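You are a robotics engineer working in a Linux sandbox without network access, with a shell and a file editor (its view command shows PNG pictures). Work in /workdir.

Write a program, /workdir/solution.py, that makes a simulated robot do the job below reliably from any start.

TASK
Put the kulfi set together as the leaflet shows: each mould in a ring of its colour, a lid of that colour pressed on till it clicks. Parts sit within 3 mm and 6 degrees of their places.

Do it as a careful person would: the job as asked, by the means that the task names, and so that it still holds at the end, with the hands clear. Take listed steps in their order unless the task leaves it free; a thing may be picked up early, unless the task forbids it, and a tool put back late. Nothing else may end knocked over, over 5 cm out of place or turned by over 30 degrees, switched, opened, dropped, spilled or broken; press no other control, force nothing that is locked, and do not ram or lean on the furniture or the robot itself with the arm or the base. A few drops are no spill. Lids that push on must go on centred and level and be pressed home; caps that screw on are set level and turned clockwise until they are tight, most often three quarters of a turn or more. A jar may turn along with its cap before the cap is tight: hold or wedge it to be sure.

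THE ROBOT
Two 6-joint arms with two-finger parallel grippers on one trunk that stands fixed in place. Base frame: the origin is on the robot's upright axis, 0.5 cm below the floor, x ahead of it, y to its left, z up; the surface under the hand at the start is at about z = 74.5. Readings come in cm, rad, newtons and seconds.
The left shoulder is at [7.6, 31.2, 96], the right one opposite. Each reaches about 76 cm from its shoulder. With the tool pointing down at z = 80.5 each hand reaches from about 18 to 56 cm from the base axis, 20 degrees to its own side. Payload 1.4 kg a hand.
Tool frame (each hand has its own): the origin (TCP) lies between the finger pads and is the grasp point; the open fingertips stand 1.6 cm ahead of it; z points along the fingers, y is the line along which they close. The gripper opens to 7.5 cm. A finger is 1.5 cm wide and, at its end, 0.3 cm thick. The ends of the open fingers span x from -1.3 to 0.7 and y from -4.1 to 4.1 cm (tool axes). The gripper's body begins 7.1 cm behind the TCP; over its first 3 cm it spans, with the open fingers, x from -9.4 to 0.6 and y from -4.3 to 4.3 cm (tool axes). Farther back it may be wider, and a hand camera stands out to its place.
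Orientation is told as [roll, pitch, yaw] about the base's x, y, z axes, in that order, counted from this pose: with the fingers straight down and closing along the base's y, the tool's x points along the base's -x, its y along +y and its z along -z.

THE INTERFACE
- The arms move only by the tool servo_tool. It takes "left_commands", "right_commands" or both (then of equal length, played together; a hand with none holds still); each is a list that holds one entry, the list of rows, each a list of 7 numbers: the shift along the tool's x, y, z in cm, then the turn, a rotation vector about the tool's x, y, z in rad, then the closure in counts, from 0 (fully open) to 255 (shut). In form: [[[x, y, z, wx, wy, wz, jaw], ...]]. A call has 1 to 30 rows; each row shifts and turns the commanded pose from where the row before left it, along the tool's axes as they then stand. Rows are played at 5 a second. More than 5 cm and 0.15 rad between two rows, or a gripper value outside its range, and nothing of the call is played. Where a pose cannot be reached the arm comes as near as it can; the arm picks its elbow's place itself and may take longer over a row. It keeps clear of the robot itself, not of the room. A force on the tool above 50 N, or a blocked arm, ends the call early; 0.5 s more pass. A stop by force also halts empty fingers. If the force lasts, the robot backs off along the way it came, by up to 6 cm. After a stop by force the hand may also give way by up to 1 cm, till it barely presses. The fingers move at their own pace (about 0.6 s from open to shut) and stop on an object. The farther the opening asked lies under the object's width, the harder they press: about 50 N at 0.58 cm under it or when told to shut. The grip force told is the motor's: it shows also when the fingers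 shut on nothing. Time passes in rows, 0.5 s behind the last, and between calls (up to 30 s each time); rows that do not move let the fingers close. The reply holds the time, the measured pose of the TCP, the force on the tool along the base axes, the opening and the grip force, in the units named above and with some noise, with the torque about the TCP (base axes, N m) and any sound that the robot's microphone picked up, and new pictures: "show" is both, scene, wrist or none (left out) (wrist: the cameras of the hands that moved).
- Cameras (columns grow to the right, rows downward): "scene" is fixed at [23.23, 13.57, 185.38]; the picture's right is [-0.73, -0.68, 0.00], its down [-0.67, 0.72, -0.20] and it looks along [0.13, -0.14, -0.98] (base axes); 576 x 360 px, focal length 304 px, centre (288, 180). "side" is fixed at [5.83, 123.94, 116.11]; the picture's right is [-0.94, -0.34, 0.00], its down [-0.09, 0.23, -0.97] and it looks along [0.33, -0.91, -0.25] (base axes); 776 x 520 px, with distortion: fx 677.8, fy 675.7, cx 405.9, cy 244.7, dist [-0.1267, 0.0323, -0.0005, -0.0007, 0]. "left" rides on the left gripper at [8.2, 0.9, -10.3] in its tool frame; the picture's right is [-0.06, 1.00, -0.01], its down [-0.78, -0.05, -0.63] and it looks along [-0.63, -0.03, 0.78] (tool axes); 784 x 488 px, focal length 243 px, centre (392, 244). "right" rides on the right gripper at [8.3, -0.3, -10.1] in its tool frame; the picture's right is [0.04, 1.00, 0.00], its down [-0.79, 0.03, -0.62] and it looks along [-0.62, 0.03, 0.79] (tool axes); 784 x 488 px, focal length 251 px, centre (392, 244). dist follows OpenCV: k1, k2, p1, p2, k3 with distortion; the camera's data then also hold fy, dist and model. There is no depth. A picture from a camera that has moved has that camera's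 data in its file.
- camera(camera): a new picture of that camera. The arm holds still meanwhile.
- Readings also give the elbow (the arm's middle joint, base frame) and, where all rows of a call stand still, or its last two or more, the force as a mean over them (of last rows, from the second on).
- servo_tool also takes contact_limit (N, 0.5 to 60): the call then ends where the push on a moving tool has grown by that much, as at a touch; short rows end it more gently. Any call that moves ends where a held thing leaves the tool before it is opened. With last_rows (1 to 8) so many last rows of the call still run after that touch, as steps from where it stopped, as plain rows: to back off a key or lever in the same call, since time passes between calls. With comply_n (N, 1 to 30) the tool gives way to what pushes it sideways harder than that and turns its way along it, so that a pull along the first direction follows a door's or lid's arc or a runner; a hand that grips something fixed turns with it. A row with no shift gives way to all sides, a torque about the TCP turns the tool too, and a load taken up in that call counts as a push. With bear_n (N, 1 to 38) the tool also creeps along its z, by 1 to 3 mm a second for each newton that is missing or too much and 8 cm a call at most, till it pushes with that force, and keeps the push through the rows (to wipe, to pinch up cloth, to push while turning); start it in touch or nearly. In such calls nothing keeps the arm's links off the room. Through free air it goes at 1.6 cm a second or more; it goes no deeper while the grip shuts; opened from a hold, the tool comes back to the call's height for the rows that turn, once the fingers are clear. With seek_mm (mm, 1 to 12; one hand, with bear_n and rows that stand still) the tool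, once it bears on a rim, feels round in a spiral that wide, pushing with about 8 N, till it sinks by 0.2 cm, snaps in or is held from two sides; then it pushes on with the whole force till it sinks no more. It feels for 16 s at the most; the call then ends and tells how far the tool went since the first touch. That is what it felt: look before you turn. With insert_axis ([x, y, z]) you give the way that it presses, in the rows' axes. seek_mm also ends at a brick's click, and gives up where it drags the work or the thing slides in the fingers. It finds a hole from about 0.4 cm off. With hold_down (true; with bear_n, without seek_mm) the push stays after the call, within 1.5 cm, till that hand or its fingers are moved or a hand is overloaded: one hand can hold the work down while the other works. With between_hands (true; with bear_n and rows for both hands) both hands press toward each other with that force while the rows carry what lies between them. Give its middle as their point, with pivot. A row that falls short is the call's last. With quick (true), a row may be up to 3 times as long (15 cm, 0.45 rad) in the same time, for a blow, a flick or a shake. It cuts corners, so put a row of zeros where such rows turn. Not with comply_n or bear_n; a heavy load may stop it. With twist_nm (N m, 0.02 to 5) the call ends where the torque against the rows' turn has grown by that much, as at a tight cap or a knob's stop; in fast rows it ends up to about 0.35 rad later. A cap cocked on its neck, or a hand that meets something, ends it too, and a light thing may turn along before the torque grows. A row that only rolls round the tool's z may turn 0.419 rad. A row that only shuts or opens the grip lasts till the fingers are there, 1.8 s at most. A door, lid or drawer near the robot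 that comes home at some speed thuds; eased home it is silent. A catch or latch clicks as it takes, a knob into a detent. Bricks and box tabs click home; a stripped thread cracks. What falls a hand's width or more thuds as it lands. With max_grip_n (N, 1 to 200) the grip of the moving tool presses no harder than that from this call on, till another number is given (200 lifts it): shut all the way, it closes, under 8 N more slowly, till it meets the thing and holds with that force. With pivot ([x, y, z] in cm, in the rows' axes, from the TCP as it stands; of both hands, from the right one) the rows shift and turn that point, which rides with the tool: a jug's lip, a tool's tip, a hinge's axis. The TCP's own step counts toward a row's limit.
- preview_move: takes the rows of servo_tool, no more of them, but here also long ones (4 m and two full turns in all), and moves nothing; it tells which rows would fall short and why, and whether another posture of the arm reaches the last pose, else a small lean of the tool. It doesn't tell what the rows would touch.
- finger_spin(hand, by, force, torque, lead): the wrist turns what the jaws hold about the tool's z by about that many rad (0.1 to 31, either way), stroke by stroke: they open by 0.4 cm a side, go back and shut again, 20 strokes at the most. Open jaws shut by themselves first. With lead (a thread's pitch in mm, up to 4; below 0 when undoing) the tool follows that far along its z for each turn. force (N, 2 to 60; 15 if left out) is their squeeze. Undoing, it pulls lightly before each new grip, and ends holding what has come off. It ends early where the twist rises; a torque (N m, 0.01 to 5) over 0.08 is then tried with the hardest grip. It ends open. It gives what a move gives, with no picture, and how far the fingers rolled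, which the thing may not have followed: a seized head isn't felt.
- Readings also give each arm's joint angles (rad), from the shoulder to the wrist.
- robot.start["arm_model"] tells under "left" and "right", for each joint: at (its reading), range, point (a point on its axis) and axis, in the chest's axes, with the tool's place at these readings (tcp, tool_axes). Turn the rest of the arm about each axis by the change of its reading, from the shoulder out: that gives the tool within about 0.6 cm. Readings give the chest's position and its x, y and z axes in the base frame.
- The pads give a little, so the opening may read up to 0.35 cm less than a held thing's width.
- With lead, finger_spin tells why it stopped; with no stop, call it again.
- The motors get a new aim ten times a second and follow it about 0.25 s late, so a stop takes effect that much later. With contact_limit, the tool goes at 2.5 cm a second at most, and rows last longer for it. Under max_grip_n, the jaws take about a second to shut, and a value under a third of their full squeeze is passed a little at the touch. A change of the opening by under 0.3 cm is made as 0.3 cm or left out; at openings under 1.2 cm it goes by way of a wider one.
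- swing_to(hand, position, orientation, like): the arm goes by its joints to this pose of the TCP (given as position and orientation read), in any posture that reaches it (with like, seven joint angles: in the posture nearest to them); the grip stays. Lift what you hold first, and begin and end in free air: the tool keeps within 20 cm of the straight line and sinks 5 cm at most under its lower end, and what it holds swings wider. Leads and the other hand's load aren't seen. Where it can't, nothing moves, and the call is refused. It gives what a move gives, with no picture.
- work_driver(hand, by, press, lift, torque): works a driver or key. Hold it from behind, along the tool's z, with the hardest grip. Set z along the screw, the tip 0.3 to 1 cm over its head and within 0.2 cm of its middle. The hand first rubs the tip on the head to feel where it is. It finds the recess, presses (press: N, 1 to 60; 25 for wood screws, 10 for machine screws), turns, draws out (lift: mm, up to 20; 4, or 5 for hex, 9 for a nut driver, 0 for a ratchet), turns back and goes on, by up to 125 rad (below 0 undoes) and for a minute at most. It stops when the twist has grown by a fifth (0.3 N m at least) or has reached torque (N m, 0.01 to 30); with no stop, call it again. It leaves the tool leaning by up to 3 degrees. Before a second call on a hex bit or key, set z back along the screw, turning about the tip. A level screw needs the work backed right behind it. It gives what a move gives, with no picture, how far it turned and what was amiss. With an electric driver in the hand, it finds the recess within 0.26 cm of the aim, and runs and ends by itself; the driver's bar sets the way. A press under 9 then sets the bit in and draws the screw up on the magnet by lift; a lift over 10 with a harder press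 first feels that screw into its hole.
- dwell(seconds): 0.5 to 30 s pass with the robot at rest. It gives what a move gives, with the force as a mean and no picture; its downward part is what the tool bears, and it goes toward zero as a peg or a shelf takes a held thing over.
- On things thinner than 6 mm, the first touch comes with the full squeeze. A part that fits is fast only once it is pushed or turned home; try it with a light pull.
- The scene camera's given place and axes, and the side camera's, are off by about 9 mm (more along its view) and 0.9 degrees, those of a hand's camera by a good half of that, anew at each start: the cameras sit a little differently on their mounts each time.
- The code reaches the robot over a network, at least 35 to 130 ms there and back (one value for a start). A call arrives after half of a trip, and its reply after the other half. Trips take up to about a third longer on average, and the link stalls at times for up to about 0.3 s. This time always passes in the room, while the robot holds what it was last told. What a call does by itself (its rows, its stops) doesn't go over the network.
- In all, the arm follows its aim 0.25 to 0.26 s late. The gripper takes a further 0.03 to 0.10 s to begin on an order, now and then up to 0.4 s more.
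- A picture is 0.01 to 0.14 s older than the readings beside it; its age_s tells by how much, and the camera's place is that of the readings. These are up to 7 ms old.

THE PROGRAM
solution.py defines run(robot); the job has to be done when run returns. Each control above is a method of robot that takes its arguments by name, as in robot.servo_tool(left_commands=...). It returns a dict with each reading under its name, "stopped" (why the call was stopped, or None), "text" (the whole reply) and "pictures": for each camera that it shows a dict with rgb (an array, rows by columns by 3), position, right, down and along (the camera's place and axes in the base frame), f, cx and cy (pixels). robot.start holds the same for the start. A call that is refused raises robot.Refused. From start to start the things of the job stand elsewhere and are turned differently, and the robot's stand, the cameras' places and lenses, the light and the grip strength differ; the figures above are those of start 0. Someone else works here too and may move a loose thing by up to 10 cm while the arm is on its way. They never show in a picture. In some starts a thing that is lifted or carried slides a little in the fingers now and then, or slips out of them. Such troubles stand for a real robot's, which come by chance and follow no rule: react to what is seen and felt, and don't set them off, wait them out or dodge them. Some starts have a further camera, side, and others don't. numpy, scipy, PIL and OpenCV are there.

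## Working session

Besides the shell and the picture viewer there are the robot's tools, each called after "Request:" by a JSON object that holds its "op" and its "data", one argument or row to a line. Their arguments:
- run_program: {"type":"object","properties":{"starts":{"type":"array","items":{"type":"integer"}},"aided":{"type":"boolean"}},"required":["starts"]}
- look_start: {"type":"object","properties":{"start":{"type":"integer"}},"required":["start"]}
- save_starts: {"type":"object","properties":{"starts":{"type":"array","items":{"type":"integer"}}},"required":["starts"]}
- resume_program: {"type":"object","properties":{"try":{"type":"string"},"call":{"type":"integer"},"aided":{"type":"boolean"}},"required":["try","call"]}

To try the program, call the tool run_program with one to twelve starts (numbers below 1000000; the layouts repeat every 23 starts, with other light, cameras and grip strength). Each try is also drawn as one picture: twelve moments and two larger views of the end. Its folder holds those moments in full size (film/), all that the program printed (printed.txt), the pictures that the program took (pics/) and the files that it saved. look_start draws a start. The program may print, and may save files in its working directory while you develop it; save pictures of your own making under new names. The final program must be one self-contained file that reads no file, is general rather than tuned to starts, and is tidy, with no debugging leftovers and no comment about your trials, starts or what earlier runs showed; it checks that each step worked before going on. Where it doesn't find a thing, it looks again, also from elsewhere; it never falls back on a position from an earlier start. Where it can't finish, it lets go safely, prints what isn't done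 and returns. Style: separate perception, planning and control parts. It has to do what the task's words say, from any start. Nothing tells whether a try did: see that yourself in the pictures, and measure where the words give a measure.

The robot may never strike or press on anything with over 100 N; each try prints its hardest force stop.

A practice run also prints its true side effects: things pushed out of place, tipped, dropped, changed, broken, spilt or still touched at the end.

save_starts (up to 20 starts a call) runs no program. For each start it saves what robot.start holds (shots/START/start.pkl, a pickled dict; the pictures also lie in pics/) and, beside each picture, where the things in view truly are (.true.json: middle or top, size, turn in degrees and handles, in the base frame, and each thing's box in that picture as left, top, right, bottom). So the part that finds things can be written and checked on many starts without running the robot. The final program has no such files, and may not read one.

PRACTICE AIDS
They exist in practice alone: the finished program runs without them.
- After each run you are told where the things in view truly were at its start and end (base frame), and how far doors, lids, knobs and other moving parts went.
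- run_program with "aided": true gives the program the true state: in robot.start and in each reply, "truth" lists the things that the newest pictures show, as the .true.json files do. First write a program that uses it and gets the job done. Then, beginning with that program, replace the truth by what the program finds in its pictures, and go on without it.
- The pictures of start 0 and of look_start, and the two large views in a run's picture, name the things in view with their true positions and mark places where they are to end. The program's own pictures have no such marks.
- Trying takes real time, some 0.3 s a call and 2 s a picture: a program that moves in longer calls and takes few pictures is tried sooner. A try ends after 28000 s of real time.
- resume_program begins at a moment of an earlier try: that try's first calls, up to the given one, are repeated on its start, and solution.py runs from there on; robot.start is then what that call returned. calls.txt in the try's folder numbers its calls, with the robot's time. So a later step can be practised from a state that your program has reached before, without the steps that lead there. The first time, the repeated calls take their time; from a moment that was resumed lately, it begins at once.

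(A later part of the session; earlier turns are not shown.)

```bash
cd /workdir && ls && wc -l src/*.py && cat src/a_head.py src/b_world.py
```

```text
build.sh
dev.py
ed.py
exp
lib.py
o1
o2
pics
runs
shots
solution.py
src
start0
tools.py
v
  148 src/a_head.py
  174 src/b_world.py
  574 src/c_see.py
  246 src/d_plan.py
  139 src/e_control.py
  204 src/f_job.py
 1485 total
"""Put the kulfi set together: moulds into the rings of their colour, then lids on till they click.

Parts of this file: geometry, world model, perception, planning, control, the job.
Lengths are in cm, angles in rad, poses are 4 x 4 matrices in the base frame.
"""
import itertools
from dataclasses import dataclass

import cv2
import numpy as np
from scipy import ndimage
from scipy.spatial.transform import Rotation

HANDS = {"left": 1, "right": -1}
UP = np.array([0.0, 0.0, 1.0])
DEG = np.pi / 180


# ======================================================================================
# Geometry
# ======================================================================================

def turn(vector):
    return cv2.Rodrigues(np.asarray(vector, float))[0]


def turn_vector(matrix):
    return Rotation.from_matrix(matrix).as_rotvec()


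def pose(rotation=np.eye(3), position=(0, 0, 0)):
    result = np.eye(4)
    result[:3, :3], result[:3, 3] = rotation, position
    return result


def inverse(frame):
    return pose(frame[:3, :3].T, -frame[:3, :3].T @ frame[:3, 3])


def apply(frame, points):
    return np.asarray(points) @ frame[:3, :3].T + frame[:3, 3]


def shifted(frame, shift):
    return pose(frame[:3, :3], frame[:3, 3] + shift)


def nudged(frame, twist):
    """The frame shifted by twist[:3] and turned about its own origin by twist[3:]."""
    return pose(turn(twist[3:]) @ frame[:3, :3], frame[:3, 3] + twist[:3])


def twist_between(start, end):
    return np.r_[end[:3, 3] - start[:3, 3], turn_vector(end[:3, :3] @ start[:3, :3].T)]


def swing(start, end):
    """The shortest turn that takes one unit vector to another."""
    axis = np.cross(start, end)
    sine = np.linalg.norm(axis)
    return turn(axis / max(sine, 1e-9) * np.arctan2(sine, start @ end))


def lean_of(frame):
    return float(np.arccos(np.clip(frame[2, 2], -1, 1)))


def bearing(vector):
    return float(np.arctan2(vector[1], vector[0]))


def ramp(value, low, high):
    return np.clip((value - low) / (high - low), 0, 1)


FINGERS_DOWN = np.diag([-1.0, 1.0, -1.0])


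def hand_turn(heading, tilt):
    """Tool axes with the fingers closing level and tilted from straight down toward a heading."""
    return turn(UP * heading) @ turn([0, -tilt, 0]) @ FINGERS_DOWN


class Kinematics:
    """One arm's chain of six joints, as the robot describes it."""

    JOINTS = [0, 1, 3, 4, 5, 6]
    LEAST_ELBOW_BEND = 0.42

    def __init__(self, start, hand):
        model = start["arm_model"][hand]
        chest = pose(np.array(start["chest axes"]).T, start["chest position"])
        self.home = np.array(model["at"])[self.JOINTS]
        self.low, self.high = np.array(model["range"])[self.JOINTS].T + [[0.08], [-0.08]]
        self.low[2] = self.LEAST_ELBOW_BEND
        self.points = apply(chest, np.array(model["point"])[self.JOINTS])
        axes = np.array(model["axis"])[self.JOINTS] @ chest[:3, :3].T
        self.axes = axes / np.linalg.norm(axes, axis=1, keepdims=True)
        tool = Rotation.from_matrix(chest[:3, :3] @ np.array(model["tool_axes"]).T)
        self.home_tool = pose(tool.as_matrix(), apply(chest, model["tcp"]))
        self.foot = self.points[0]

    def chain(self, joints):
        """The tool's pose, and a point on and the direction of each joint's axis."""
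        rotation, shift = np.eye(3), np.zeros(3)
        points, axes = np.empty((6, 3)), np.empty((6, 3))
        for i, angle in enumerate(joints - self.home):
            points[i], axes[i] = rotation @ self.points[i] + shift, rotation @ self.axes[i]
            rotation = rotation @ turn(self.axes[i] * angle)
            shift = points[i] - rotation @ self.points[i]
        return pose(rotation, shift) @ self.home_tool, points, axes

    def tool(self, joints):
        return self.chain(joints)[0]

    def jacobian(self, joints):
        tool, points, axes = self.chain(joints)
        return tool, np.hstack([np.cross(axes, tool[:3, 3] - points), axes]).T

    def solve(self, target, seed=None):
        """Joint angles that give the tool pose, whatever their limits, or None."""
        if seed is None:
            yaw = bearing(target[:3, 3] - self.foot) - bearing(self.points[1] - self.foot)
            seed = [self.home[0] + yaw * self.axes[0, 2], 0.6, 1.4, 0.7, np.pi / 2, 0.0]
        joints = np.array(seed, float)
        for _ in range(16):
            tool, jacobian = self.jacobian(joints)
            error = twist_between(tool, target)
            if np.abs(error).max() < 1e-4:
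                return joints
            step = np.linalg.lstsq(jacobian, error, rcond=None)[0]
            joints += step * min(1.0, 0.5 / np.abs(step).max())
            if joints[2] < 0.02:
                break
        return None

    def reach(self, target, seed=None):
        """Joint angles that give the tool pose well within their limits, or None."""
        joints = self.solve(target, seed)
        if joints is None or np.any(joints < self.low) or np.any(joints > self.high):
            return None
        return joints

    def polar(self, angle, radius, height, tilt, twist=0.0):
        """A tool pose told by bearing and distance from the arm's foot."""
        place = self.foot[:2] + radius * np.array([np.cos(angle), np.sin(angle)])
        return pose(hand_turn(angle + twist, tilt), [*place, height])


# ======================================================================================
# World model
# ======================================================================================

# Hue, half width of the hue band, least saturation.
COLOURS = {"pink": (338, 22, 0.22), "yellow": (42, 13, 0.56), "green": (122, 30, 0.26)}

# The set's proportions; its size is measured at each start.
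STAND_HALF = np.array([11.0, 7.0])
STAND_HEIGHT = 4.5
RING_PITCH = 6.984
MOULD_HEIGHT, MOULD_RADIUS = 8.716, 2.197
LID_HEIGHT, LID_RADIUS, LID_SKIRT, KNOB_RADIUS = 2.765, 2.525, 1.055, 0.715
SEAT_HEIGHT = {"mould": 0.73, "lid": MOULD_HEIGHT - 0.8}

# Convex bodies of revolution, each a list of (radius, height).
PROFILES = {
    "ring": [[(2.887, STAND_HEIGHT - 0.09), (2.887, STAND_HEIGHT)]],
    "mould": [[(1.35, 0), (1.85, 3.6), (MOULD_RADIUS, 6.844), (MOULD_RADIUS, MOULD_HEIGHT)]],
    "lid": [[(LID_RADIUS, 0), (LID_RADIUS, LID_SKIRT)],
            [(KNOB_RADIUS, LID_SKIRT), (KNOB_RADIUS, LID_HEIGHT)]],
}
RING_PLACES = [RING_PITCH * np.array([column, row]) for column in (-1, 0, 1) for row in (0.5, -0.5)]
PARTS_PER_COLOUR = 2

# A finger's outline as its camera sees it, in tool axes, y counted outward from the pad.
FINGER_EDGE = np.array([[-2.65, 0.03, -0.7], [-0.64, -0.02, 1.45], [0.35, 0.02, 1.55],
                        [0.44, 0.26, 1.6], [0.49, 0.73, -1.24], [0.56, 1.94, -4.3]])
FINGER_ROOT = np.array([[1.4, 0, -6.8], [1.0, 2.4, -6.8], [0.7, 2.4, -5.5], [-6.5, 0, -6.8]])

TABLE_GUESS = 74.5
WORK_AREA = np.array([[20.0, -66.0], [86.0, 70.0]])


class Node:
    """A frame that hangs on another one. A fit may move it by basis @ slack, in its own axes."""

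    def __init__(self, rest, parent=None):
        self.rest, self.parent = rest, parent
        self.basis, self.slack = np.zeros((6, 6)), np.zeros(6)

    @property
    def frame(self):
        twist = self.basis @ self.slack
        own = self.rest @ pose(turn(twist[3:]), twist[:3])
        return own if self.parent is None else self.parent.frame @ own

    @property
    def place(self):
        return self.frame[:3, 3]

    def lineage(self):
        return [self] + (self.parent.lineage() if self.parent else [])

    def loosen(self, doubts):
        """Go back to rest, and allow three shifts and three turns of about these sizes."""
        self.basis, self.slack = np.diag(np.asarray(doubts, float)), np.zeros(6)
        return self

    def hang(self, parent, frame=None):
        """Come to rest on a parent, at the given pose or else at the present one."""
        frame = self.frame if frame is None else frame
        self.parent, self.slack = parent, np.zeros_like(self.slack)
        self.rest = frame if parent is None else inverse(parent.frame) @ frame
        return self

    def settle(self):
        return self.hang(self.parent)


class Body(Node):
    """A ring, mould or lid. Its z is its axis; its origin is its foot, for a ring on the table."""

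    def __init__(self, kind, colour, rest, parent):
        super().__init__(rest, parent)
        self.kind, self.colour = kind, colour
        self.clicked = False

    def __str__(self):
        return f"{self.colour} {self.kind}"

    @property
    def seated(self):
        return isinstance(self.parent, Body)

    @property
    def upright(self):
        return lean_of(self.frame) < 15 * DEG

    def loosen_on_table(self, doubt):
        """Let it slide and turn on the table, however it lies there."""
        self.loosen([doubt, doubt, 0, 0, 0, doubt / 5])
        self.basis = np.kron(np.eye(2), self.rest[:3, :3].T) @ self.basis
        return self

    def loosen_in_hand(self):
        """Let it slide along the pads, and swing about the place where they hold it."""
        self.loosen([0.4, 0.06, 0.4, 0.7 * DEG, 5 * DEG, 0])
        grip = UP * (PROFILES[self.kind][-1][-1][1] - 0.8)
        self.basis[:3, 3:] = np.cross(grip, self.basis[3:, 3:].T).T
        return self


class World:
    """Where everything is believed to be."""

    def __init__(self):
        self.scale = 1.0
        self.table = Node(pose(position=UP * TABLE_GUESS))
        self.stand = Node(pose(), self.table)
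        self.bodies = []
        self.clutter = None

    @property
    def level(self):
        return self.table.place[2]

    def of(self, kind, colour=None):
        return [b for b in self.bodies if b.kind == kind and colour in (None, b.colour)]

    def load_of(self, node):
        return next((b for b in self.bodies if b.parent is node), None)

    def root(self, body):
        """The stand for whatever sits in it, else the body itself."""
        return self.stand if self.stand in body.lineage() else body

    def loose(self):
        return [b for b in self.bodies if b.parent is self.table]

    def missing(self):
        return [(kind, colour) for kind in ("mould", "lid") for colour in COLOURS
                if len(self.of(kind, colour)) < PARTS_PER_COLOUR]

    def forget(self, body):
        self.bodies = [b for b in self.bodies if body not in b.lineage()]

    def seat(self, kind):
        """Where a part of this kind rests, seen from the ring or mould that carries it."""
        return pose(position=UP * SEAT_HEIGHT[kind] * self.scale)

    def profiles(self, body):
        """The body's convex pieces, without what is hidden inside the stand."""
        first = int(body.kind == "mould" and body.seated)
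        return [np.array(profile[first:]) * self.scale for profile in PROFILES[body.kind]]

    def stand_corners(self):
        corners = [(*(STAND_HALF * signs), z) for signs in itertools.product((-1, 1), repeat=2)
                   for z in (0, STAND_HEIGHT)]
        return apply(self.stand.frame, np.array(corners) * self.scale)

    def resize(self, scale):
        for body in self.bodies:
            if self.stand in body.lineage():
                body.rest[:3, 3] *= scale / self.scale
        self.scale = scale


def grid_over(area, step):
    """The centres of square cells over a rectangle, indexed by x and then y."""
    return np.stack(np.meshgrid(*(np.arange(low, high, step) for low, high in area.T),
                                indexing="ij"), axis=-1)


def lathe(profile, count=64):
    angles = np.arange(count) * 2 * np.pi / count
    circle = np.column_stack([np.cos(angles), np.sin(angles), np.zeros(count)])
    return np.concatenate([circle * radius + UP * height for radius, height in profile])


def on_finger(points, side, width):
    return (points + [0, width / 2, 0]) * [1, side, 1]
```

```bash
cd /workdir && cat src/d_plan.py src/e_control.py
```

```text
# ======================================================================================
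# Planning
# ======================================================================================

@dataclass(frozen=True)
class Handling:
    """How a kind of part is taken and set down."""
    tip_height: float    # where on its axis the fingertips end
    width: float         # its width there
    room: float          # extra opening to take it
    release: float       # extra opening to let it go
    force: float         # squeeze in N
    play: float          # how far off the middle it may enter its seat
    hover: float         # how far over the grip, or the seat, the hand looks first


HANDLING = {
    "mould": Handling(tip_height=5.9, width=2 * MOULD_RADIUS, room=2.0, release=1.4,
                      force=20, play=0.3, hover=7),
    "lid": Handling(tip_height=1.5, width=2 * KNOB_RADIUS, room=2.2, release=2.4,
                    force=40, play=0.16, hover=6),
}
FINGERTIP = np.array([-0.1, 0.0, 1.55])
TILTS = np.array([8, 14, 20, 26, 32, 37, 42, 46, 50, 56, 62]) * DEG
TWISTS = np.array([0, 12, -12, 25, -25, 40, -40, 55, -55, 72, -72, 90, -90]) * DEG
RELAY_COST, HIGHEST_COST = 3.0, 80.0

# Poses high over the table: bearing outward, distance from the arm's foot, height, tilt, twist.
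PARKED = (75, 21, 108, 24, 0)
LOOKOUTS = [(45, 30, 107, 22, -50), (0, 40, 107, 25, 10), (-10, 24, 107, 28, 0), (-26, 34, 107, 23, 35)]

# The hand as balls (x, y, z, radius) in tool axes; a finger's y counts outward from its pad.
FINGER_BALLS = np.array(
    [(x, 0.15, 1.3, 0.25) for x in (0.3, -0.5)] + [(x, 0.3, -0.4, 0.35) for x in (0.2, -1, -2)]
    + [(x, 0.55, -2.2, 0.6) for x in (0.1, -1.7, -3.3)] + [(x, 1, -4.3, 1) for x in (-0.4, -2.4, -4.3)]
    + [(x, 1.2, -6.6, 1.3) for x in (0, -2.8, -5.6, -8.3)])
PALM_BALLS = np.array(
    [(x, y, -8.8, 1.8) for x in (-1.1, -4.4, -7.7) for y in (-2.8, 0, 2.8)]
    + [(-4.4, 0, z, 4) for z in (-13, -17, -21, -25)] + [(-10, 0, -16.6, 4)]
    + [(x, 0, -12.5, 1.2) for x in (2, 5)])


def high_pose(arm, spec):
    angle, radius, height, tilt, twist = spec
    return arm.chain.polar(arm.side * angle * DEG, radius, height, tilt * DEG, arm.side * twist * DEG)


def grip_pose(world, kind, foot, heading, tilt):
    """The tool's pose that holds an upright part with its foot at this place."""
    rotation = hand_turn(heading, tilt)
    height = HANDLING[kind].tip_height * world.scale + 0.4 * np.sin(tilt)
    return pose(rotation, foot + UP * height - rotation @ FINGERTIP)


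def carrying_pose(held, goal, rotation):
    """The tool's pose, turned about like this, that brings the held part onto the goal."""
    rotation = swing(rotation @ held[:3, 2], goal[:3, 2]) @ rotation
    return pose(rotation, goal[:3, 3] - rotation @ held[:3, 3])


class Room:
    """Rates how near an arm, its hand and its load come to everything else."""

    def __init__(self, world, arm, width, spare=(), load=None):
        self.world, self.arm = world, arm
        self.solids = [(inverse(body.frame), profile[:, 0].max(), profile[0, 1], profile[-1, 1])
                       for body in world.bodies
                       if body.kind != "ring" and body not in spare and world.table in body.lineage()
                       for profile in world.profiles(body)]
        balls = [PALM_BALLS, [[*apply(arm.mount, [0, 0, -1.2]), 2.2]]]
        balls += [np.column_stack([on_finger(FINGER_BALLS[:, :3], side, width), FINGER_BALLS[:, 3]])
                  for side in (-1, 1)]
        if load:
            rims = apply(load.rest, lathe(world.profiles(load)[0], 8))
            balls.append(np.column_stack([rims, np.full(len(rims), 0.2)]))
        self.balls = np.vstack(balls)
        self.to_stand, self.level = inverse(world.stand.frame), world.level

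    def gaps(self, points):
        """Each point's distance from the table, the stand and the parts."""
        def outside(*excess):
            return np.linalg.norm(np.maximum(excess, 0), axis=0) + np.minimum(np.max(excess, axis=0), 0)

        box = abs(apply(self.to_stand, points)) - np.array([*STAND_HALF, STAND_HEIGHT]) * self.world.scale
        gaps = np.minimum(points[..., 2] - self.level, outside(*np.moveaxis(box, -1, 0)))
        for to_solid, radius, low, high in self.solids:
            x, y, z = np.moveaxis(apply(to_solid, points), -1, 0)
            gaps = np.minimum(gaps, outside(np.hypot(x, y) - radius, low - z, z - high))
        return gaps

    def cost(self, postures, margin):
        """Zero where all of these joint postures keep the margin, and more the less they do."""
        centres = []
        for joints in postures:
            links = self.arm.chain.chain(joints)[1]
            centres.append(np.vstack([apply(self.arm.true_pose(joints), self.balls[:, :3]),
                                      np.linspace(links[2], links[3], 6)]))
        centres, radii = np.array(centres), np.r_[self.balls[:, 3], [3.5] * 6]
        margin = np.reshape(margin, (-1, 1))
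        tight = max(0.0, 1 - ((self.gaps(centres) - radii) / margin).min())
        crowded = np.maximum(0, margin + 1 + radii - self.world.clutter.clearance(centres)).max(0)
        return 30 * tight ** 3 + 4 * tight + 0.3 * crowded.max() ** 2 + 0.05 * (crowded ** 2).sum()


@dataclass
class Stance:
    """How an arm holds its hand over one place."""
    arm: object
    tilt: float
    heading: float
    cost: float

    @property
    def rotation(self):
        return hand_turn(self.heading, self.tilt)


def stances(world, arms, kind, foot, spare, tilts=TILTS):
    """For each arm and tilt, the best way to take or set down an upright part at this place."""
    handling, best = HANDLING[kind], {}
    in_stand = any(body.parent is world.stand or body.seated for body in spare)
    width = handling.width * world.scale + (handling.release if in_stand else handling.room)
    for arm in arms:
        room, outward = Room(world, arm, width, spare), bearing(foot - arm.chain.foot)
        for tilt, twist in itertools.product(tilts, TWISTS):
            cost = 0.4 * ((tilt - 20 * DEG) / (14 * DEG)) ** 2 + 0.5 * (twist / (45 * DEG)) ** 2
            if (arm, tilt) in best and best[arm, tilt].cost <= cost:
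                continue
            grip = grip_pose(world, kind, foot, outward + twist, tilt)
            low = arm.reach(grip)
            high = None if low is None else arm.reach(shifted(grip, UP * handling.hover), low)
            if high is not None:
                cost += 8 * max(0.0, 0.8 - min(low[2], high[2])) ** 2
                cost += room.cost(np.linspace(low, high, 3), margin=1.4)
                if (arm, tilt) not in best or cost < best[arm, tilt].cost:
                    best[arm, tilt] = Stance(arm, tilt, outward + twist, cost)
    return best


@dataclass
class Transfer:
    """One pick and place; the goal is a seat or else a spot on the table."""
    cost: float = np.inf
    take: Stance = None
    put: Stance = None
    part: Body = None
    spot: np.ndarray = None


def cheapest(options):
    return min(options, key=lambda option: option.cost, default=Transfer())


def link(takes, puts, part=None, spot=None, extra=0.0):
    return cheapest(Transfer(takes[key].cost + puts[key].cost + extra, takes[key], puts[key], part, spot)
                    for key in takes if key in puts)


def free_spots(world, arms, part, count=3):
    """Roomy places on the table that both arms reach with ease."""
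    cells = grid_over(np.array([[28.0, -24.0], [52.0, 26.0]]), 2.0).reshape(-1, 2)
    spots = np.column_stack([cells, np.full(len(cells), world.level)])
    room = Room(world, arms[0], 0, [part])
    room.level = -np.inf
    space = np.minimum(room.gaps(spots + UP), world.clutter.clearance(spots + UP))
    distances = np.array([np.linalg.norm(cells - arm.chain.foot[:2], axis=1) for arm in arms])
    merit = np.minimum(space, 8) - 0.2 * abs(distances - 43).max(0) - 99 * (space < 4.5)
    chosen = []
    while len(chosen) < count and merit.max() > -50:
        chosen.append(spots[merit.argmax()])
        merit[np.linalg.norm(spots - chosen[-1], axis=1) < 7] = -99
    return chosen


def plan_transfer(world, arms, kind, seat):
    """The best move toward filling a seat: straight there, or first to where a better grip is had."""
    puts = stances(world, arms, kind, (seat.frame @ world.seat(kind))[:3, 3], [seat])
    parts = [p for p in world.of(kind, seat.colour) if p.parent is world.table and p.upright]
    takes = {part: stances(world, arms, kind, part.place, [part]) for part in parts}
    options = [link(takes[part], puts, part) for part in parts]
    if cheapest(options).cost > RELAY_COST + cheapest(puts.values()).cost:
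        for part in parts:
            for spot in free_spots(world, arms, part):
                between = stances(world, arms, kind, spot, [part])
                options.append(link(takes[part], between, part, spot, RELAY_COST + link(between, puts).cost))
    best = cheapest(options)
    return best if best.cost < HIGHEST_COST else None


def plan_route(world, arm, goal):
    """Joint postures that lead to the goal posture, over or around whatever is in the way."""
    def raised(joints, height):
        tool = arm.chain.tool(joints)
        for rise, tilt in itertools.product(np.arange(height - tool[2, 3], 1, -4), (0, 12, 24)):
            lifted = arm.chain.reach(nudged(tool, np.r_[UP * rise, -tilt * DEG * tool[:3, 1]]), joints)
            if lifted is not None:
                return lifted
        return joints

    def drawn_in(joints, height):
        angle = bearing(arm.chain.tool(joints)[:3, 3] - arm.chain.foot)
        return arm.chain.reach(arm.chain.polar(angle, 26, height, 28 * DEG))

    def filled(corners):
        postures = [corners[0]]
        for start, end in zip(corners, corners[1:]):
            way = twist_between(arm.chain.tool(start), arm.chain.tool(end))
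            count = max(np.linalg.norm(way[:3]) / 2.2, np.linalg.norm(way[3:]) / 0.08,
                        abs(end - start).max() / 0.1)
            postures += list(np.linspace(start, end, int(np.ceil(count)) + 1)[1:])
        return postures

    if world.clutter is None:
        return filled([arm.joints, goal])
    room = Room(world, arm, max(arm.width, arm.opening), load=world.load_of(arm.tool))
    routes = [(0.0, [])]
    for rise in (14, 19, 24, 30, 36):
        height = world.level + rise
        ends = raised(arm.joints, height), raised(goal, height)
        inner = drawn_in(arm.joints, height), drawn_in(goal, height)
        routes += [(0.02 * rise, ends), (0.3 + 0.02 * rise, [ends[0], *inner, ends[1]])]
        routes += [(0.2 + 0.02 * rise, [ends[0], corner, ends[1]]) for corner in inner]
    best, least = None, np.inf
    for effort, corners in sorted(routes, key=lambda route: route[0]):
        if effort < least and all(corner is not None for corner in corners):
            postures = filled([arm.joints, *corners, goal])
            places = np.array([arm.chain.tool(joints)[:3, 3] for joints in postures])
            from_ends = np.linalg.norm(places[:, None] - places[[0, -1]], axis=2).min(1)
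            cost = effort + room.cost(postures, np.minimum(3.5, 1.5 + 0.3 * from_ends))
            if cost < least:
                best, least = postures, cost
    return best


def open_steps(world):
    """What is left to do, in the leaflet's order: moulds from left to right, then their lids."""
    rings = world.of("ring")
    moulds = [world.load_of(ring) for ring in rings]
    steps = [("mould", ring) for ring, mould in zip(rings, moulds) if mould is None]
    for mould in filter(None, moulds):
        lid = world.load_of(mould)
        if lid is None or not lid.clicked:
            steps.append(("lid", mould))
    return steps


# ======================================================================================
# Control
# ======================================================================================

class Setback(Exception):
    """A step did not work out; the job looks again and goes on from what it then sees."""


class Arm:
    """One arm with its hand camera. Poses are true ones; the arm corrects for its readings' errors."""

    FULL_OPENING = 7.5
    STIFFNESS = np.array([80, 80, 80, 12, 12, 12])  # N m per rad
    PRESS_STEP = 3.0  # N
    JOINT_DOUBTS = np.array([1, 1.5, 1.5, 2, 2, 2]) * DEG

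    def __init__(self, robot, hand):
        self.robot, self.hand, self.side = robot, hand, HANDS[hand]
        self.chain = Kinematics(robot.start, hand)
        self.model = Node(pose())
        self.model.slack = np.zeros(18)
        self.tool = Node(pose(), self.model)
        self.opening = self.FULL_OPENING
        self.note(robot.start)
        self.aim = self.read
        self.mount = inverse(self.read) @ camera_pose(robot.start["pictures"][hand])

    def note(self, reply):
        told = Rotation.from_euler("xyz", reply[f"{self.hand}_orientation"]).as_matrix()
        self.read = pose(told @ FINGERS_DOWN, reply[f"{self.hand}_position"])
        self.joints = np.array(reply[f"{self.hand}_joint angles"])[Kinematics.JOINTS]
        self.width = reply[f"{self.hand}_gripper_width"]
        self.model.rest, self.model.basis = self.read, self.error_basis(self.joints)[1]

    def error_basis(self, joints):
        """How offsets of the joints, the foot and the hand, and sag, would move the tool."""
        tool, jacobian = self.chain.jacobian(joints)
        sag = jacobian[:, 1:4] * jacobian[2, 1:4] * DEG / 30
        moves = np.hstack([jacobian * self.JOINT_DOUBTS, sag, 0.5 * np.eye(6, 3)])
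        return tool, np.hstack([np.kron(np.eye(2), tool[:3, :3].T) @ moves,
                                np.diag([0.5] * 3 + [1.5 * DEG] * 3)])

    def true_pose(self, joints):
        tool, basis = self.error_basis(joints)
        twist = basis @ self.model.slack
        return tool @ pose(turn(twist[3:]), twist[:3])

    def reach(self, target, seed=None):
        """The joint readings at which the tool truly has this pose, or None."""
        joints = self.chain.solve(target, seed)
        if joints is None:
            return None
        return self.chain.reach(target @ inverse(self.true_pose(joints)) @ self.chain.tool(joints), joints)

    def send(self, aims, still=0, **options):
        """Lead the commanded pose through these poses, then hold it for some rows."""
        jaw = float(np.clip(255 * (1 - self.opening / self.FULL_OPENING), 0, 255))
        rows = []
        for aim in aims:
            way = twist_between(self.aim, aim)
            count = 1 + int(max(np.linalg.norm(way[:3]) / 3.5, np.linalg.norm(way[3:]) / 0.12))
            for _ in range(count):
                step = inverse(self.aim) @ nudged(self.aim, way / count)
                rows.append([*step[:3, 3].tolist(), *turn_vector(step[:3, :3]).tolist(), jaw])
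                self.aim = nudged(self.aim, way / count)
        rows += [[0, 0, 0, 0, 0, 0, jaw]] * still
        for first in range(0, len(rows), 30):
            commands = {f"{self.hand}_commands": [rows[first:first + 30]]}
            reply = self.robot.servo_tool(**commands, **options)
            self.note(reply)
            if reply["stopped"]:
                self.aim = self.read
                raise Setback(f"the {self.hand} arm stopped: {reply['stopped']}")
        return reply

    def follow(self, postures):
        self.send([self.chain.tool(joints) for joints in postures[1:]], still=1)

    def shift(self, way, step=1.0):
        count = 1 + int(np.linalg.norm(way) / step)
        self.send([shifted(self.aim, way * (i + 1) / count) for i in range(count)])

    def correct(self, goal):
        """Make up for most of what the tool's pose lacks, in free air."""
        error = twist_between(self.tool.frame, goal)
        self.send([nudged(self.aim, error * share) for share in (0.5, 1)])

    def glide(self, goal, gate=0.0, tolerance=np.inf):
        """Sink onto the goal in small steps, steering by the readings, so that friction can't hold
        the tool off it. It waits to be within the tolerance before it passes the gate's height.
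        Returns how far above the goal the tool came to rest."""
        lowest, pushed, waits = np.inf, 0.0, 0
        while True:
            error = goal[:3, 3] - self.tool.place
            aside, height = np.linalg.norm(error[:2]), -error[2]
            if height < lowest - 0.08:
                lowest, pushed = height, 0.0
            wait = waits < 6 and height > gate - 0.2 and aside > tolerance + 0.4 * max(0, height - gate - 0.4)
            if pushed > 1.6 or height < 0.15 and not wait:
                return height
            sink = 0.0 if wait else np.clip(0.3 * height, 0.25, 0.8)
            pushed, waits = pushed + sink, waits + wait
            self.send([shifted(self.aim, np.r_[0.6 * np.clip(error[:2], -1, 1), -sink])])

    def set_fingers(self, opening, **options):
        self.opening = min(opening, self.FULL_OPENING)
        self.send([], still=3 if opening else 6, **options)

    def press(self, most):
        """Push straight down, ever harder, till the held part clicks; ease off; tell whether it did.

        The joints are springs, so each is aimed beyond its place by what the force will bend it.
        """
        resting, place = self.chain.solve(self.aim, self.joints), self.tool.place
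        jacobian = self.chain.jacobian(self.joints)[1]
        per_newton = -jacobian[2] / 100 / self.STIFFNESS
        joints, clicked = resting, False
        for _ in np.arange(0, most, self.PRESS_STEP):
            drift = np.r_[(place - self.tool.place)[:2], np.zeros(4)]
            if clicked or np.linalg.norm(drift) > 0.6:
                break
            step = self.PRESS_STEP * per_newton + np.linalg.solve(jacobian, drift)
            reply = self.send([self.chain.tool(joints + share * step) for share in (0.5, 1)])
            joints, clicked = joints + step, any(sound in str(reply.get("heard")) for sound in ("snap", "click"))
        self.follow(np.linspace(joints, resting, 8))
        return clicked

    def shoot(self, lasting=False):
        """A picture from the hand. A lasting one keeps its pose when the arm moves on."""
        carrier = self.tool
        if lasting:
            model = Node(self.read)
            model.basis, model.slack = self.model.basis, self.model.slack
            carrier = Node(pose(), model)
        shot = Shot(self.robot.camera(camera=self.hand)["pictures"][self.hand], carrier, self.mount)
        shot.hide_gripper(self.width)
        return shot
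```

```bash
cd /workdir && cat src/f_job.py dev.py build.sh
```

```text
# ======================================================================================
# The job
# ======================================================================================

class Job:
    TRIES_PER_SEAT = 7

    def __init__(self, robot):
        self.robot, self.world = robot, World()
        self.arms = [Arm(robot, hand) for hand in HANDS]
        self.working = None

    # ----- moving about -----

    def travel(self, arm, goal):
        joints = arm.reach(goal)
        if joints is None:
            raise Setback(f"the {arm.hand} hand can't reach its goal")
        arm.follow(plan_route(self.world, arm, joints))

    def rise_to(self, arm, spec):
        arm.follow(plan_route(self.world, arm, arm.chain.reach(high_pose(arm, spec))))

    def use(self, arm):
        """Give one arm, or none, the table to itself."""
        if self.working not in (None, arm):
            self.rise_to(self.working, PARKED)
        self.working = arm

    def holds(self, arm, part):
        return abs(arm.width + 0.1 - HANDLING[part.kind].width * self.world.scale) < 0.5

    # ----- looking -----

    def overhead(self):
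        picture = self.robot.camera(camera="scene")["pictures"]["scene"]
        return Shot(picture, Node(camera_pose(picture) if self.eye is None else self.eye))

    def survey(self):
        """Find the set and the clutter, and calibrate the cameras and the arms on the set."""
        self.eye, sidelong = None, []
        for arm in self.arms:
            arm.shift(UP * max(0.0, 101 - arm.read[2, 3]), step=2)
            outward = arm.side * bearing(arm.read[:3, 3] - arm.chain.foot) / DEG
            self.rise_to(arm, (outward, *PARKED[1:]))
            self.rise_to(arm, PARKED)
        overhead = self.overhead()
        for arm in self.arms:
            self.use(arm)
            shots = []
            for spec in LOOKOUTS:
                self.rise_to(arm, spec)
                shots.append(arm.shoot(lasting=True))
            arm.mount = find_mount(shots, arm.width)
            for shot in shots:
                shot.mount = arm.mount
                shot.hide_gripper(arm.width)
            sidelong += shots
        if not calibrate(self.world, overhead, sidelong):
            raise Setback("the stand is not to be seen")
        self.eye = overhead.frame
        self.world.clutter = Clutter(self.world, overhead, sidelong)

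    def look_again(self, thorough=False):
        """Bring the world up to date, from more and more places while something is missing."""
        first = self.working or self.arms[0]
        rounds = [[(first, LOOKOUTS[2])]]
        rounds += [[(arm, spec) for spec in LOOKOUTS]
                   for arm in sorted(self.arms, key=lambda arm: arm is not first)]
        shots = []
        for lookouts in rounds:
            for arm, spec in lookouts:
                self.use(arm)
                self.rise_to(arm, spec)
                shots.append(arm.shoot(lasting=True))
            if refresh(self.world, self.overhead(), shots, toppled=len(shots) > 1) and not thorough:
                return

    def watch(self, arm, target):
        """Take a picture from the hand and make sure of the target and of what the hand holds."""
        counts = track(self.world, arm.shoot(), target)
        load = self.world.load_of(arm.tool)
        if load and not self.holds(arm, load):
            raise Setback(f"the {load} has left the fingers")
        if load and not confirmed(counts[load]):
            raise Setback(f"the {load} can't be made out in the fingers")
        if target is not None and not confirmed(counts[self.world.root(target)]):
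            raise Setback(f"the {target} is not where it was")

    # ----- handling -----

    def approach(self, arm, target, goal, high, low):
        """Come down over a goal that is worked out anew after a picture at each of two heights."""
        self.travel(arm, shifted(goal(), UP * (high + 0.5)))
        self.watch(arm, target)
        arm.correct(shifted(goal(), UP * (high - 0.5)))
        if arm.glide(shifted(goal(), UP * low), tolerance=0.4) > 0.5:
            raise Setback(f"something is in the way over the {target or 'table'}")
        self.watch(arm, target)

    def pick(self, part, stance):
        arm, world, handling = stance.arm, self.world, HANDLING[part.kind]

        def goal():
            return grip_pose(world, part.kind, part.place, stance.heading, stance.tilt)

        self.use(arm)
        arm.opening = handling.width * world.scale + handling.room
        top = (PROFILES[part.kind][-1][-1][1] - handling.tip_height) * world.scale
        self.approach(arm, part, goal, handling.hover, top + 1.3)
        if arm.glide(shifted(goal(), 0.1 * UP), tolerance=0.25) > 0.4:
            raise Setback(f"the fingers did not get round the {part}")
        arm.set_fingers(0, max_grip_n=handling.force)
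        if not self.holds(arm, part):
            arm.set_fingers(handling.width * world.scale + handling.room)
            raise Setback(f"the fingers missed the {part}")
        part.hang(arm.tool, held_pose(arm.tool.frame, part.frame))
        self.tilt = stance.tilt

    def put(self, part, stance, seat, spot):
        """Set the held part on its seat, or else on a spot of the table, and let go."""
        arm, world, handling = stance.arm, self.world, HANDLING[part.kind]

        def rest():
            return pose(position=spot if seat is None else (seat.frame @ world.seat(part.kind))[:3, 3])

        def goal():
            return carrying_pose(part.rest, rest(), stance.rotation)

        depth = 0 if seat is None else (PROFILES[seat.kind][0][-1][1] - SEAT_HEIGHT[part.kind]) * world.scale
        self.approach(arm, seat, goal, max(handling.hover, depth + 4.5), depth + 1.6)
        if arm.glide(goal(), depth, handling.play) > 0.45:
            raise Setback(f"the {part} did not go down into its place")
        if seat is not None and part.kind == "lid":
            part.clicked = arm.press(36)
        if seat is None:
            part.hang(world.table, pose(position=[*part.place[:2], world.level]))
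        else:
            part.hang(seat, seat.frame @ world.seat(part.kind))
        self.let_go(arm, part)
        self.watch(arm, part)

    def let_go(self, arm, part):
        handling = HANDLING[part.kind]
        arm.set_fingers(handling.width * self.world.scale + handling.release)
        arm.shift(UP * (handling.hover + 1))

    def fill(self, kind, seat):
        """Make one move toward a filled seat."""
        world = self.world
        held = self.working and world.load_of(self.working.tool)
        if held:
            foot = (seat.frame @ world.seat(kind))[:3, 3]
            stance = cheapest(stances(world, [self.working], kind, foot, [seat], [self.tilt]).values())
            if (held.kind, held.colour) == (kind, seat.colour) and stance.cost < 4 * RELAY_COST:
                return self.put(held, stance, seat, None)
            return self.put_aside(held)
        transfer = plan_transfer(world, self.arms, kind, seat)
        if transfer is None:
            raise Setback(f"no {seat.colour} {kind} can be brought to its place")
        self.pick(transfer.part, transfer.take)
        self.working.shift(UP * HANDLING[kind].hover)
        self.put(transfer.part, transfer.put, seat if transfer.spot is None else None, transfer.spot)

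    def put_aside(self, part):
        options = [Transfer(stance.cost, put=stance, spot=spot)
                   for spot in free_spots(self.world, [self.working], part)
                   for stance in stances(self.world, [self.working], part.kind, spot, [], [self.tilt]).values()]
        if not options:
            raise Setback(f"there is no room to put the {part} down")
        self.put(part, cheapest(options).put, None, cheapest(options).spot)

    def recover(self):
        arm = self.working
        if arm:
            load = self.world.load_of(arm.tool)
            if load and not self.holds(arm, load):
                self.world.forget(load)
            if arm.tool.place[2] < self.world.level + 16:
                arm.shift(5 * UP)
        self.look_again()

    def run(self):
        self.survey()
        tries = {}
        while True:
            steps = [step for step in open_steps(self.world) if tries.get(step, 0) < self.TRIES_PER_SEAT]
            if not steps or sum(tries.values()) > 30:
                break
            tries[steps[0]] = tries.get(steps[0], 0) + 1
            try:
                self.fill(*steps[0])
            except Setback as setback:
                print(f"Looking again, as {setback}.")
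                self.recover()
        self.use(None)
        for kind, seat in open_steps(self.world):
            print(f"Not done: a {seat} lacks its {kind}.")


def run(robot):
    Job(robot).run()


# ---------------- development wrapper ----------------
import json, pickle, time, traceback
np.set_printoptions(precision=2, suppress=True, linewidth=220)
_T=[];_S=[];_N=[0];_last={};_job=[None]
def _p(*a): _T.append('%4d '%_N[0]+' '.join(str(x) for x in a))
class _Robot:
    def __init__(s,r): s.r=r;s.start=r.start;s.Refused=r.Refused
    def __getattr__(s,n):
        def f(**k):
            r=getattr(s.r,n)(**k);_N[0]+=1;_last.update(r)
            if n=='servo_tool':
                h='left' if 'left_commands' in k else 'right';a=[a for a in _job[0].arms if a.hand==h][0]
                _p('      mv',h[0],len(k[h+'_commands'][0]),np.array(r[h+'_position']),'lag',np.array(r[h+'_position'])-a.aim[:3,3],'F',np.array(r[h+'_wrist_force']).round().astype(int),'w',r[h+'_gripper_width'],r['stopped'] or '',r.get('heard') or '',{x:y for x,y in k.items() if x in('bear_n','seek_mm')} or '')
                if r['stopped'] or r.get('heard'): _p('  !!',r['stopped'],r.get('heard'))
            return r
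        return f
def _wrap(owner,name,after=None,before=None):
    g=owner if isinstance(owner,dict) else None;f=g[name] if g else getattr(owner,name)
    def w(*a,**k):
        if before: before(*a,**k)
        t=time.process_time();r=f(*a,**k)
        if after: after(r,time.process_time()-t,*a,**k)
        return r
    if g: g[name]=w
    else: setattr(owner,name,w)
def _st(s): return '%s t%.0f h%.0f c%.1f'%(s.arm.hand,s.tilt/DEG,s.heading/DEG,s.cost)
def _snap(world,shots,extra):
    c,world.clutter=world.clutter,None
    _S.append((_N[0],pickle.dumps((world,[(s.carrier,s.mount,s.focal,s.n,getattr(s,'w',None)) for s in shots],extra,_last.get('truth')))));world.clutter=c
def _tr(r,t,world,shot,target,*a):
    load=world.load_of(shot.carrier);tw=lambda n:n.basis@n.slack/([1]*3+[DEG]*3)
    o=['   track cam',tw(shot.carrier)]
    if target: o+=['tgt',target.place,'%d/%d'%tuple(r[target]),'%d/%d'%tuple(r[world.root(target)])]
    if target and target.seated: o+=['lean',tw(target)[2:5]]
    if load: o+=['load',load.rest[:3,3],round(np.arctan2(-load.rest[0,2],-load.rest[2,2])/DEG,1),'%d/%d'%tuple(r[load])]
    if load and _last.get('truth'):
        c=[t for t in _last['truth'] if t['name'].endswith(load.kind)]
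        if c: t=min(c,key=lambda t:np.linalg.norm(t['centre']-apply(load.frame,[0,0,t['size'][2]/2])));o+=['tilt',round(lean_of(load.frame)/DEG,1),t['tilt']]
    o+=['REFUTED %s %s'%(b,c) for b,c in r.items() if refuted(c) and b is not world.stand and b.kind!='ring']
    _p(*o)
def _world(r,t,world,*a,**k):
    _p('WORLD',r,'%.1fs s %.4f z %.2f stand'%(t,world.scale,world.level),world.stand.place[:2],round(bearing(world.stand.frame[:,0])/DEG,1),' '.join('%s%s%s%s'%(b.colour[0],b.kind[0],b.place[:2].round(1),'' if b.upright else 'TOPPLED') for b in world.loose()),world.missing())
_G=globals()
import sys,types
_m=sys.modules['lib']=types.ModuleType('lib')
for _c in (World,Node,Body): _c.__module__='lib';setattr(_m,_c.__name__,_c)
_wrap(Shot,'__init__',before=lambda s,*a:setattr(s,'n',_N[0]))
_wrap(Shot,'hide_gripper',before=lambda s,w:setattr(s,'w',w))
_wrap(_G,'track',_tr,lambda world,shot,target,*a:_snap(world,[shot],target))
_wrap(_G,'calibrate',_world,lambda world,o,s:_snap(world,[o,*s],'calibrate'))
_wrap(_G,'refresh',_world,lambda world,o,s,**k:_snap(world,[o,*s],'refresh'))
_wrap(_G,'plan_transfer',lambda r,t,*a:_p('PLAN %.1fs'%t,*( [r.part,r.part.place[:2],_st(r.take),'->',_st(r.put),r.spot] if r else [None])))
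_wrap(Arm,'glide',lambda r,t,a,goal,*x,**k:_p('    glide',twist_between(a.tool.frame,goal)/([1]*3+[DEG]*3)))
_wrap(Arm,'press',lambda r,t,a,f:_p('    press',f,r))
_wrap(Setback,'__init__',before=lambda s,m:_p('SETBACK',m))
def run(robot):
    t=time.process_time()
    try:
        _job[0]=Job(_Robot(robot));_job[0].run()
    except BaseException:
        _p(traceback.format_exc());print(traceback.format_exc()[-600:])
    if 'truth' in robot.start:
        T=robot.camera(camera='scene')['truth'];json.dump(T,open('end.json','w'))
    print('calls',_N[0],'cpu %.0f'%(time.process_time()-t))
    open('trace.txt','w').write('\n'.join(_T)+'\n');c=_job[0].world.clutter
    pickle.dump((_S,c and c.heights,{k:v for k,v in robot.start.items() if k!='pictures'}),open('snaps.pkl','wb'))
#!/bin/sh
cd /workdir; cat src/*.py > solution.py; [ "$1" = final ] || cat dev.py >> solution.py; python -c "import ast;ast.parse(open('solution.py').read())" && wc -l solution.py
```

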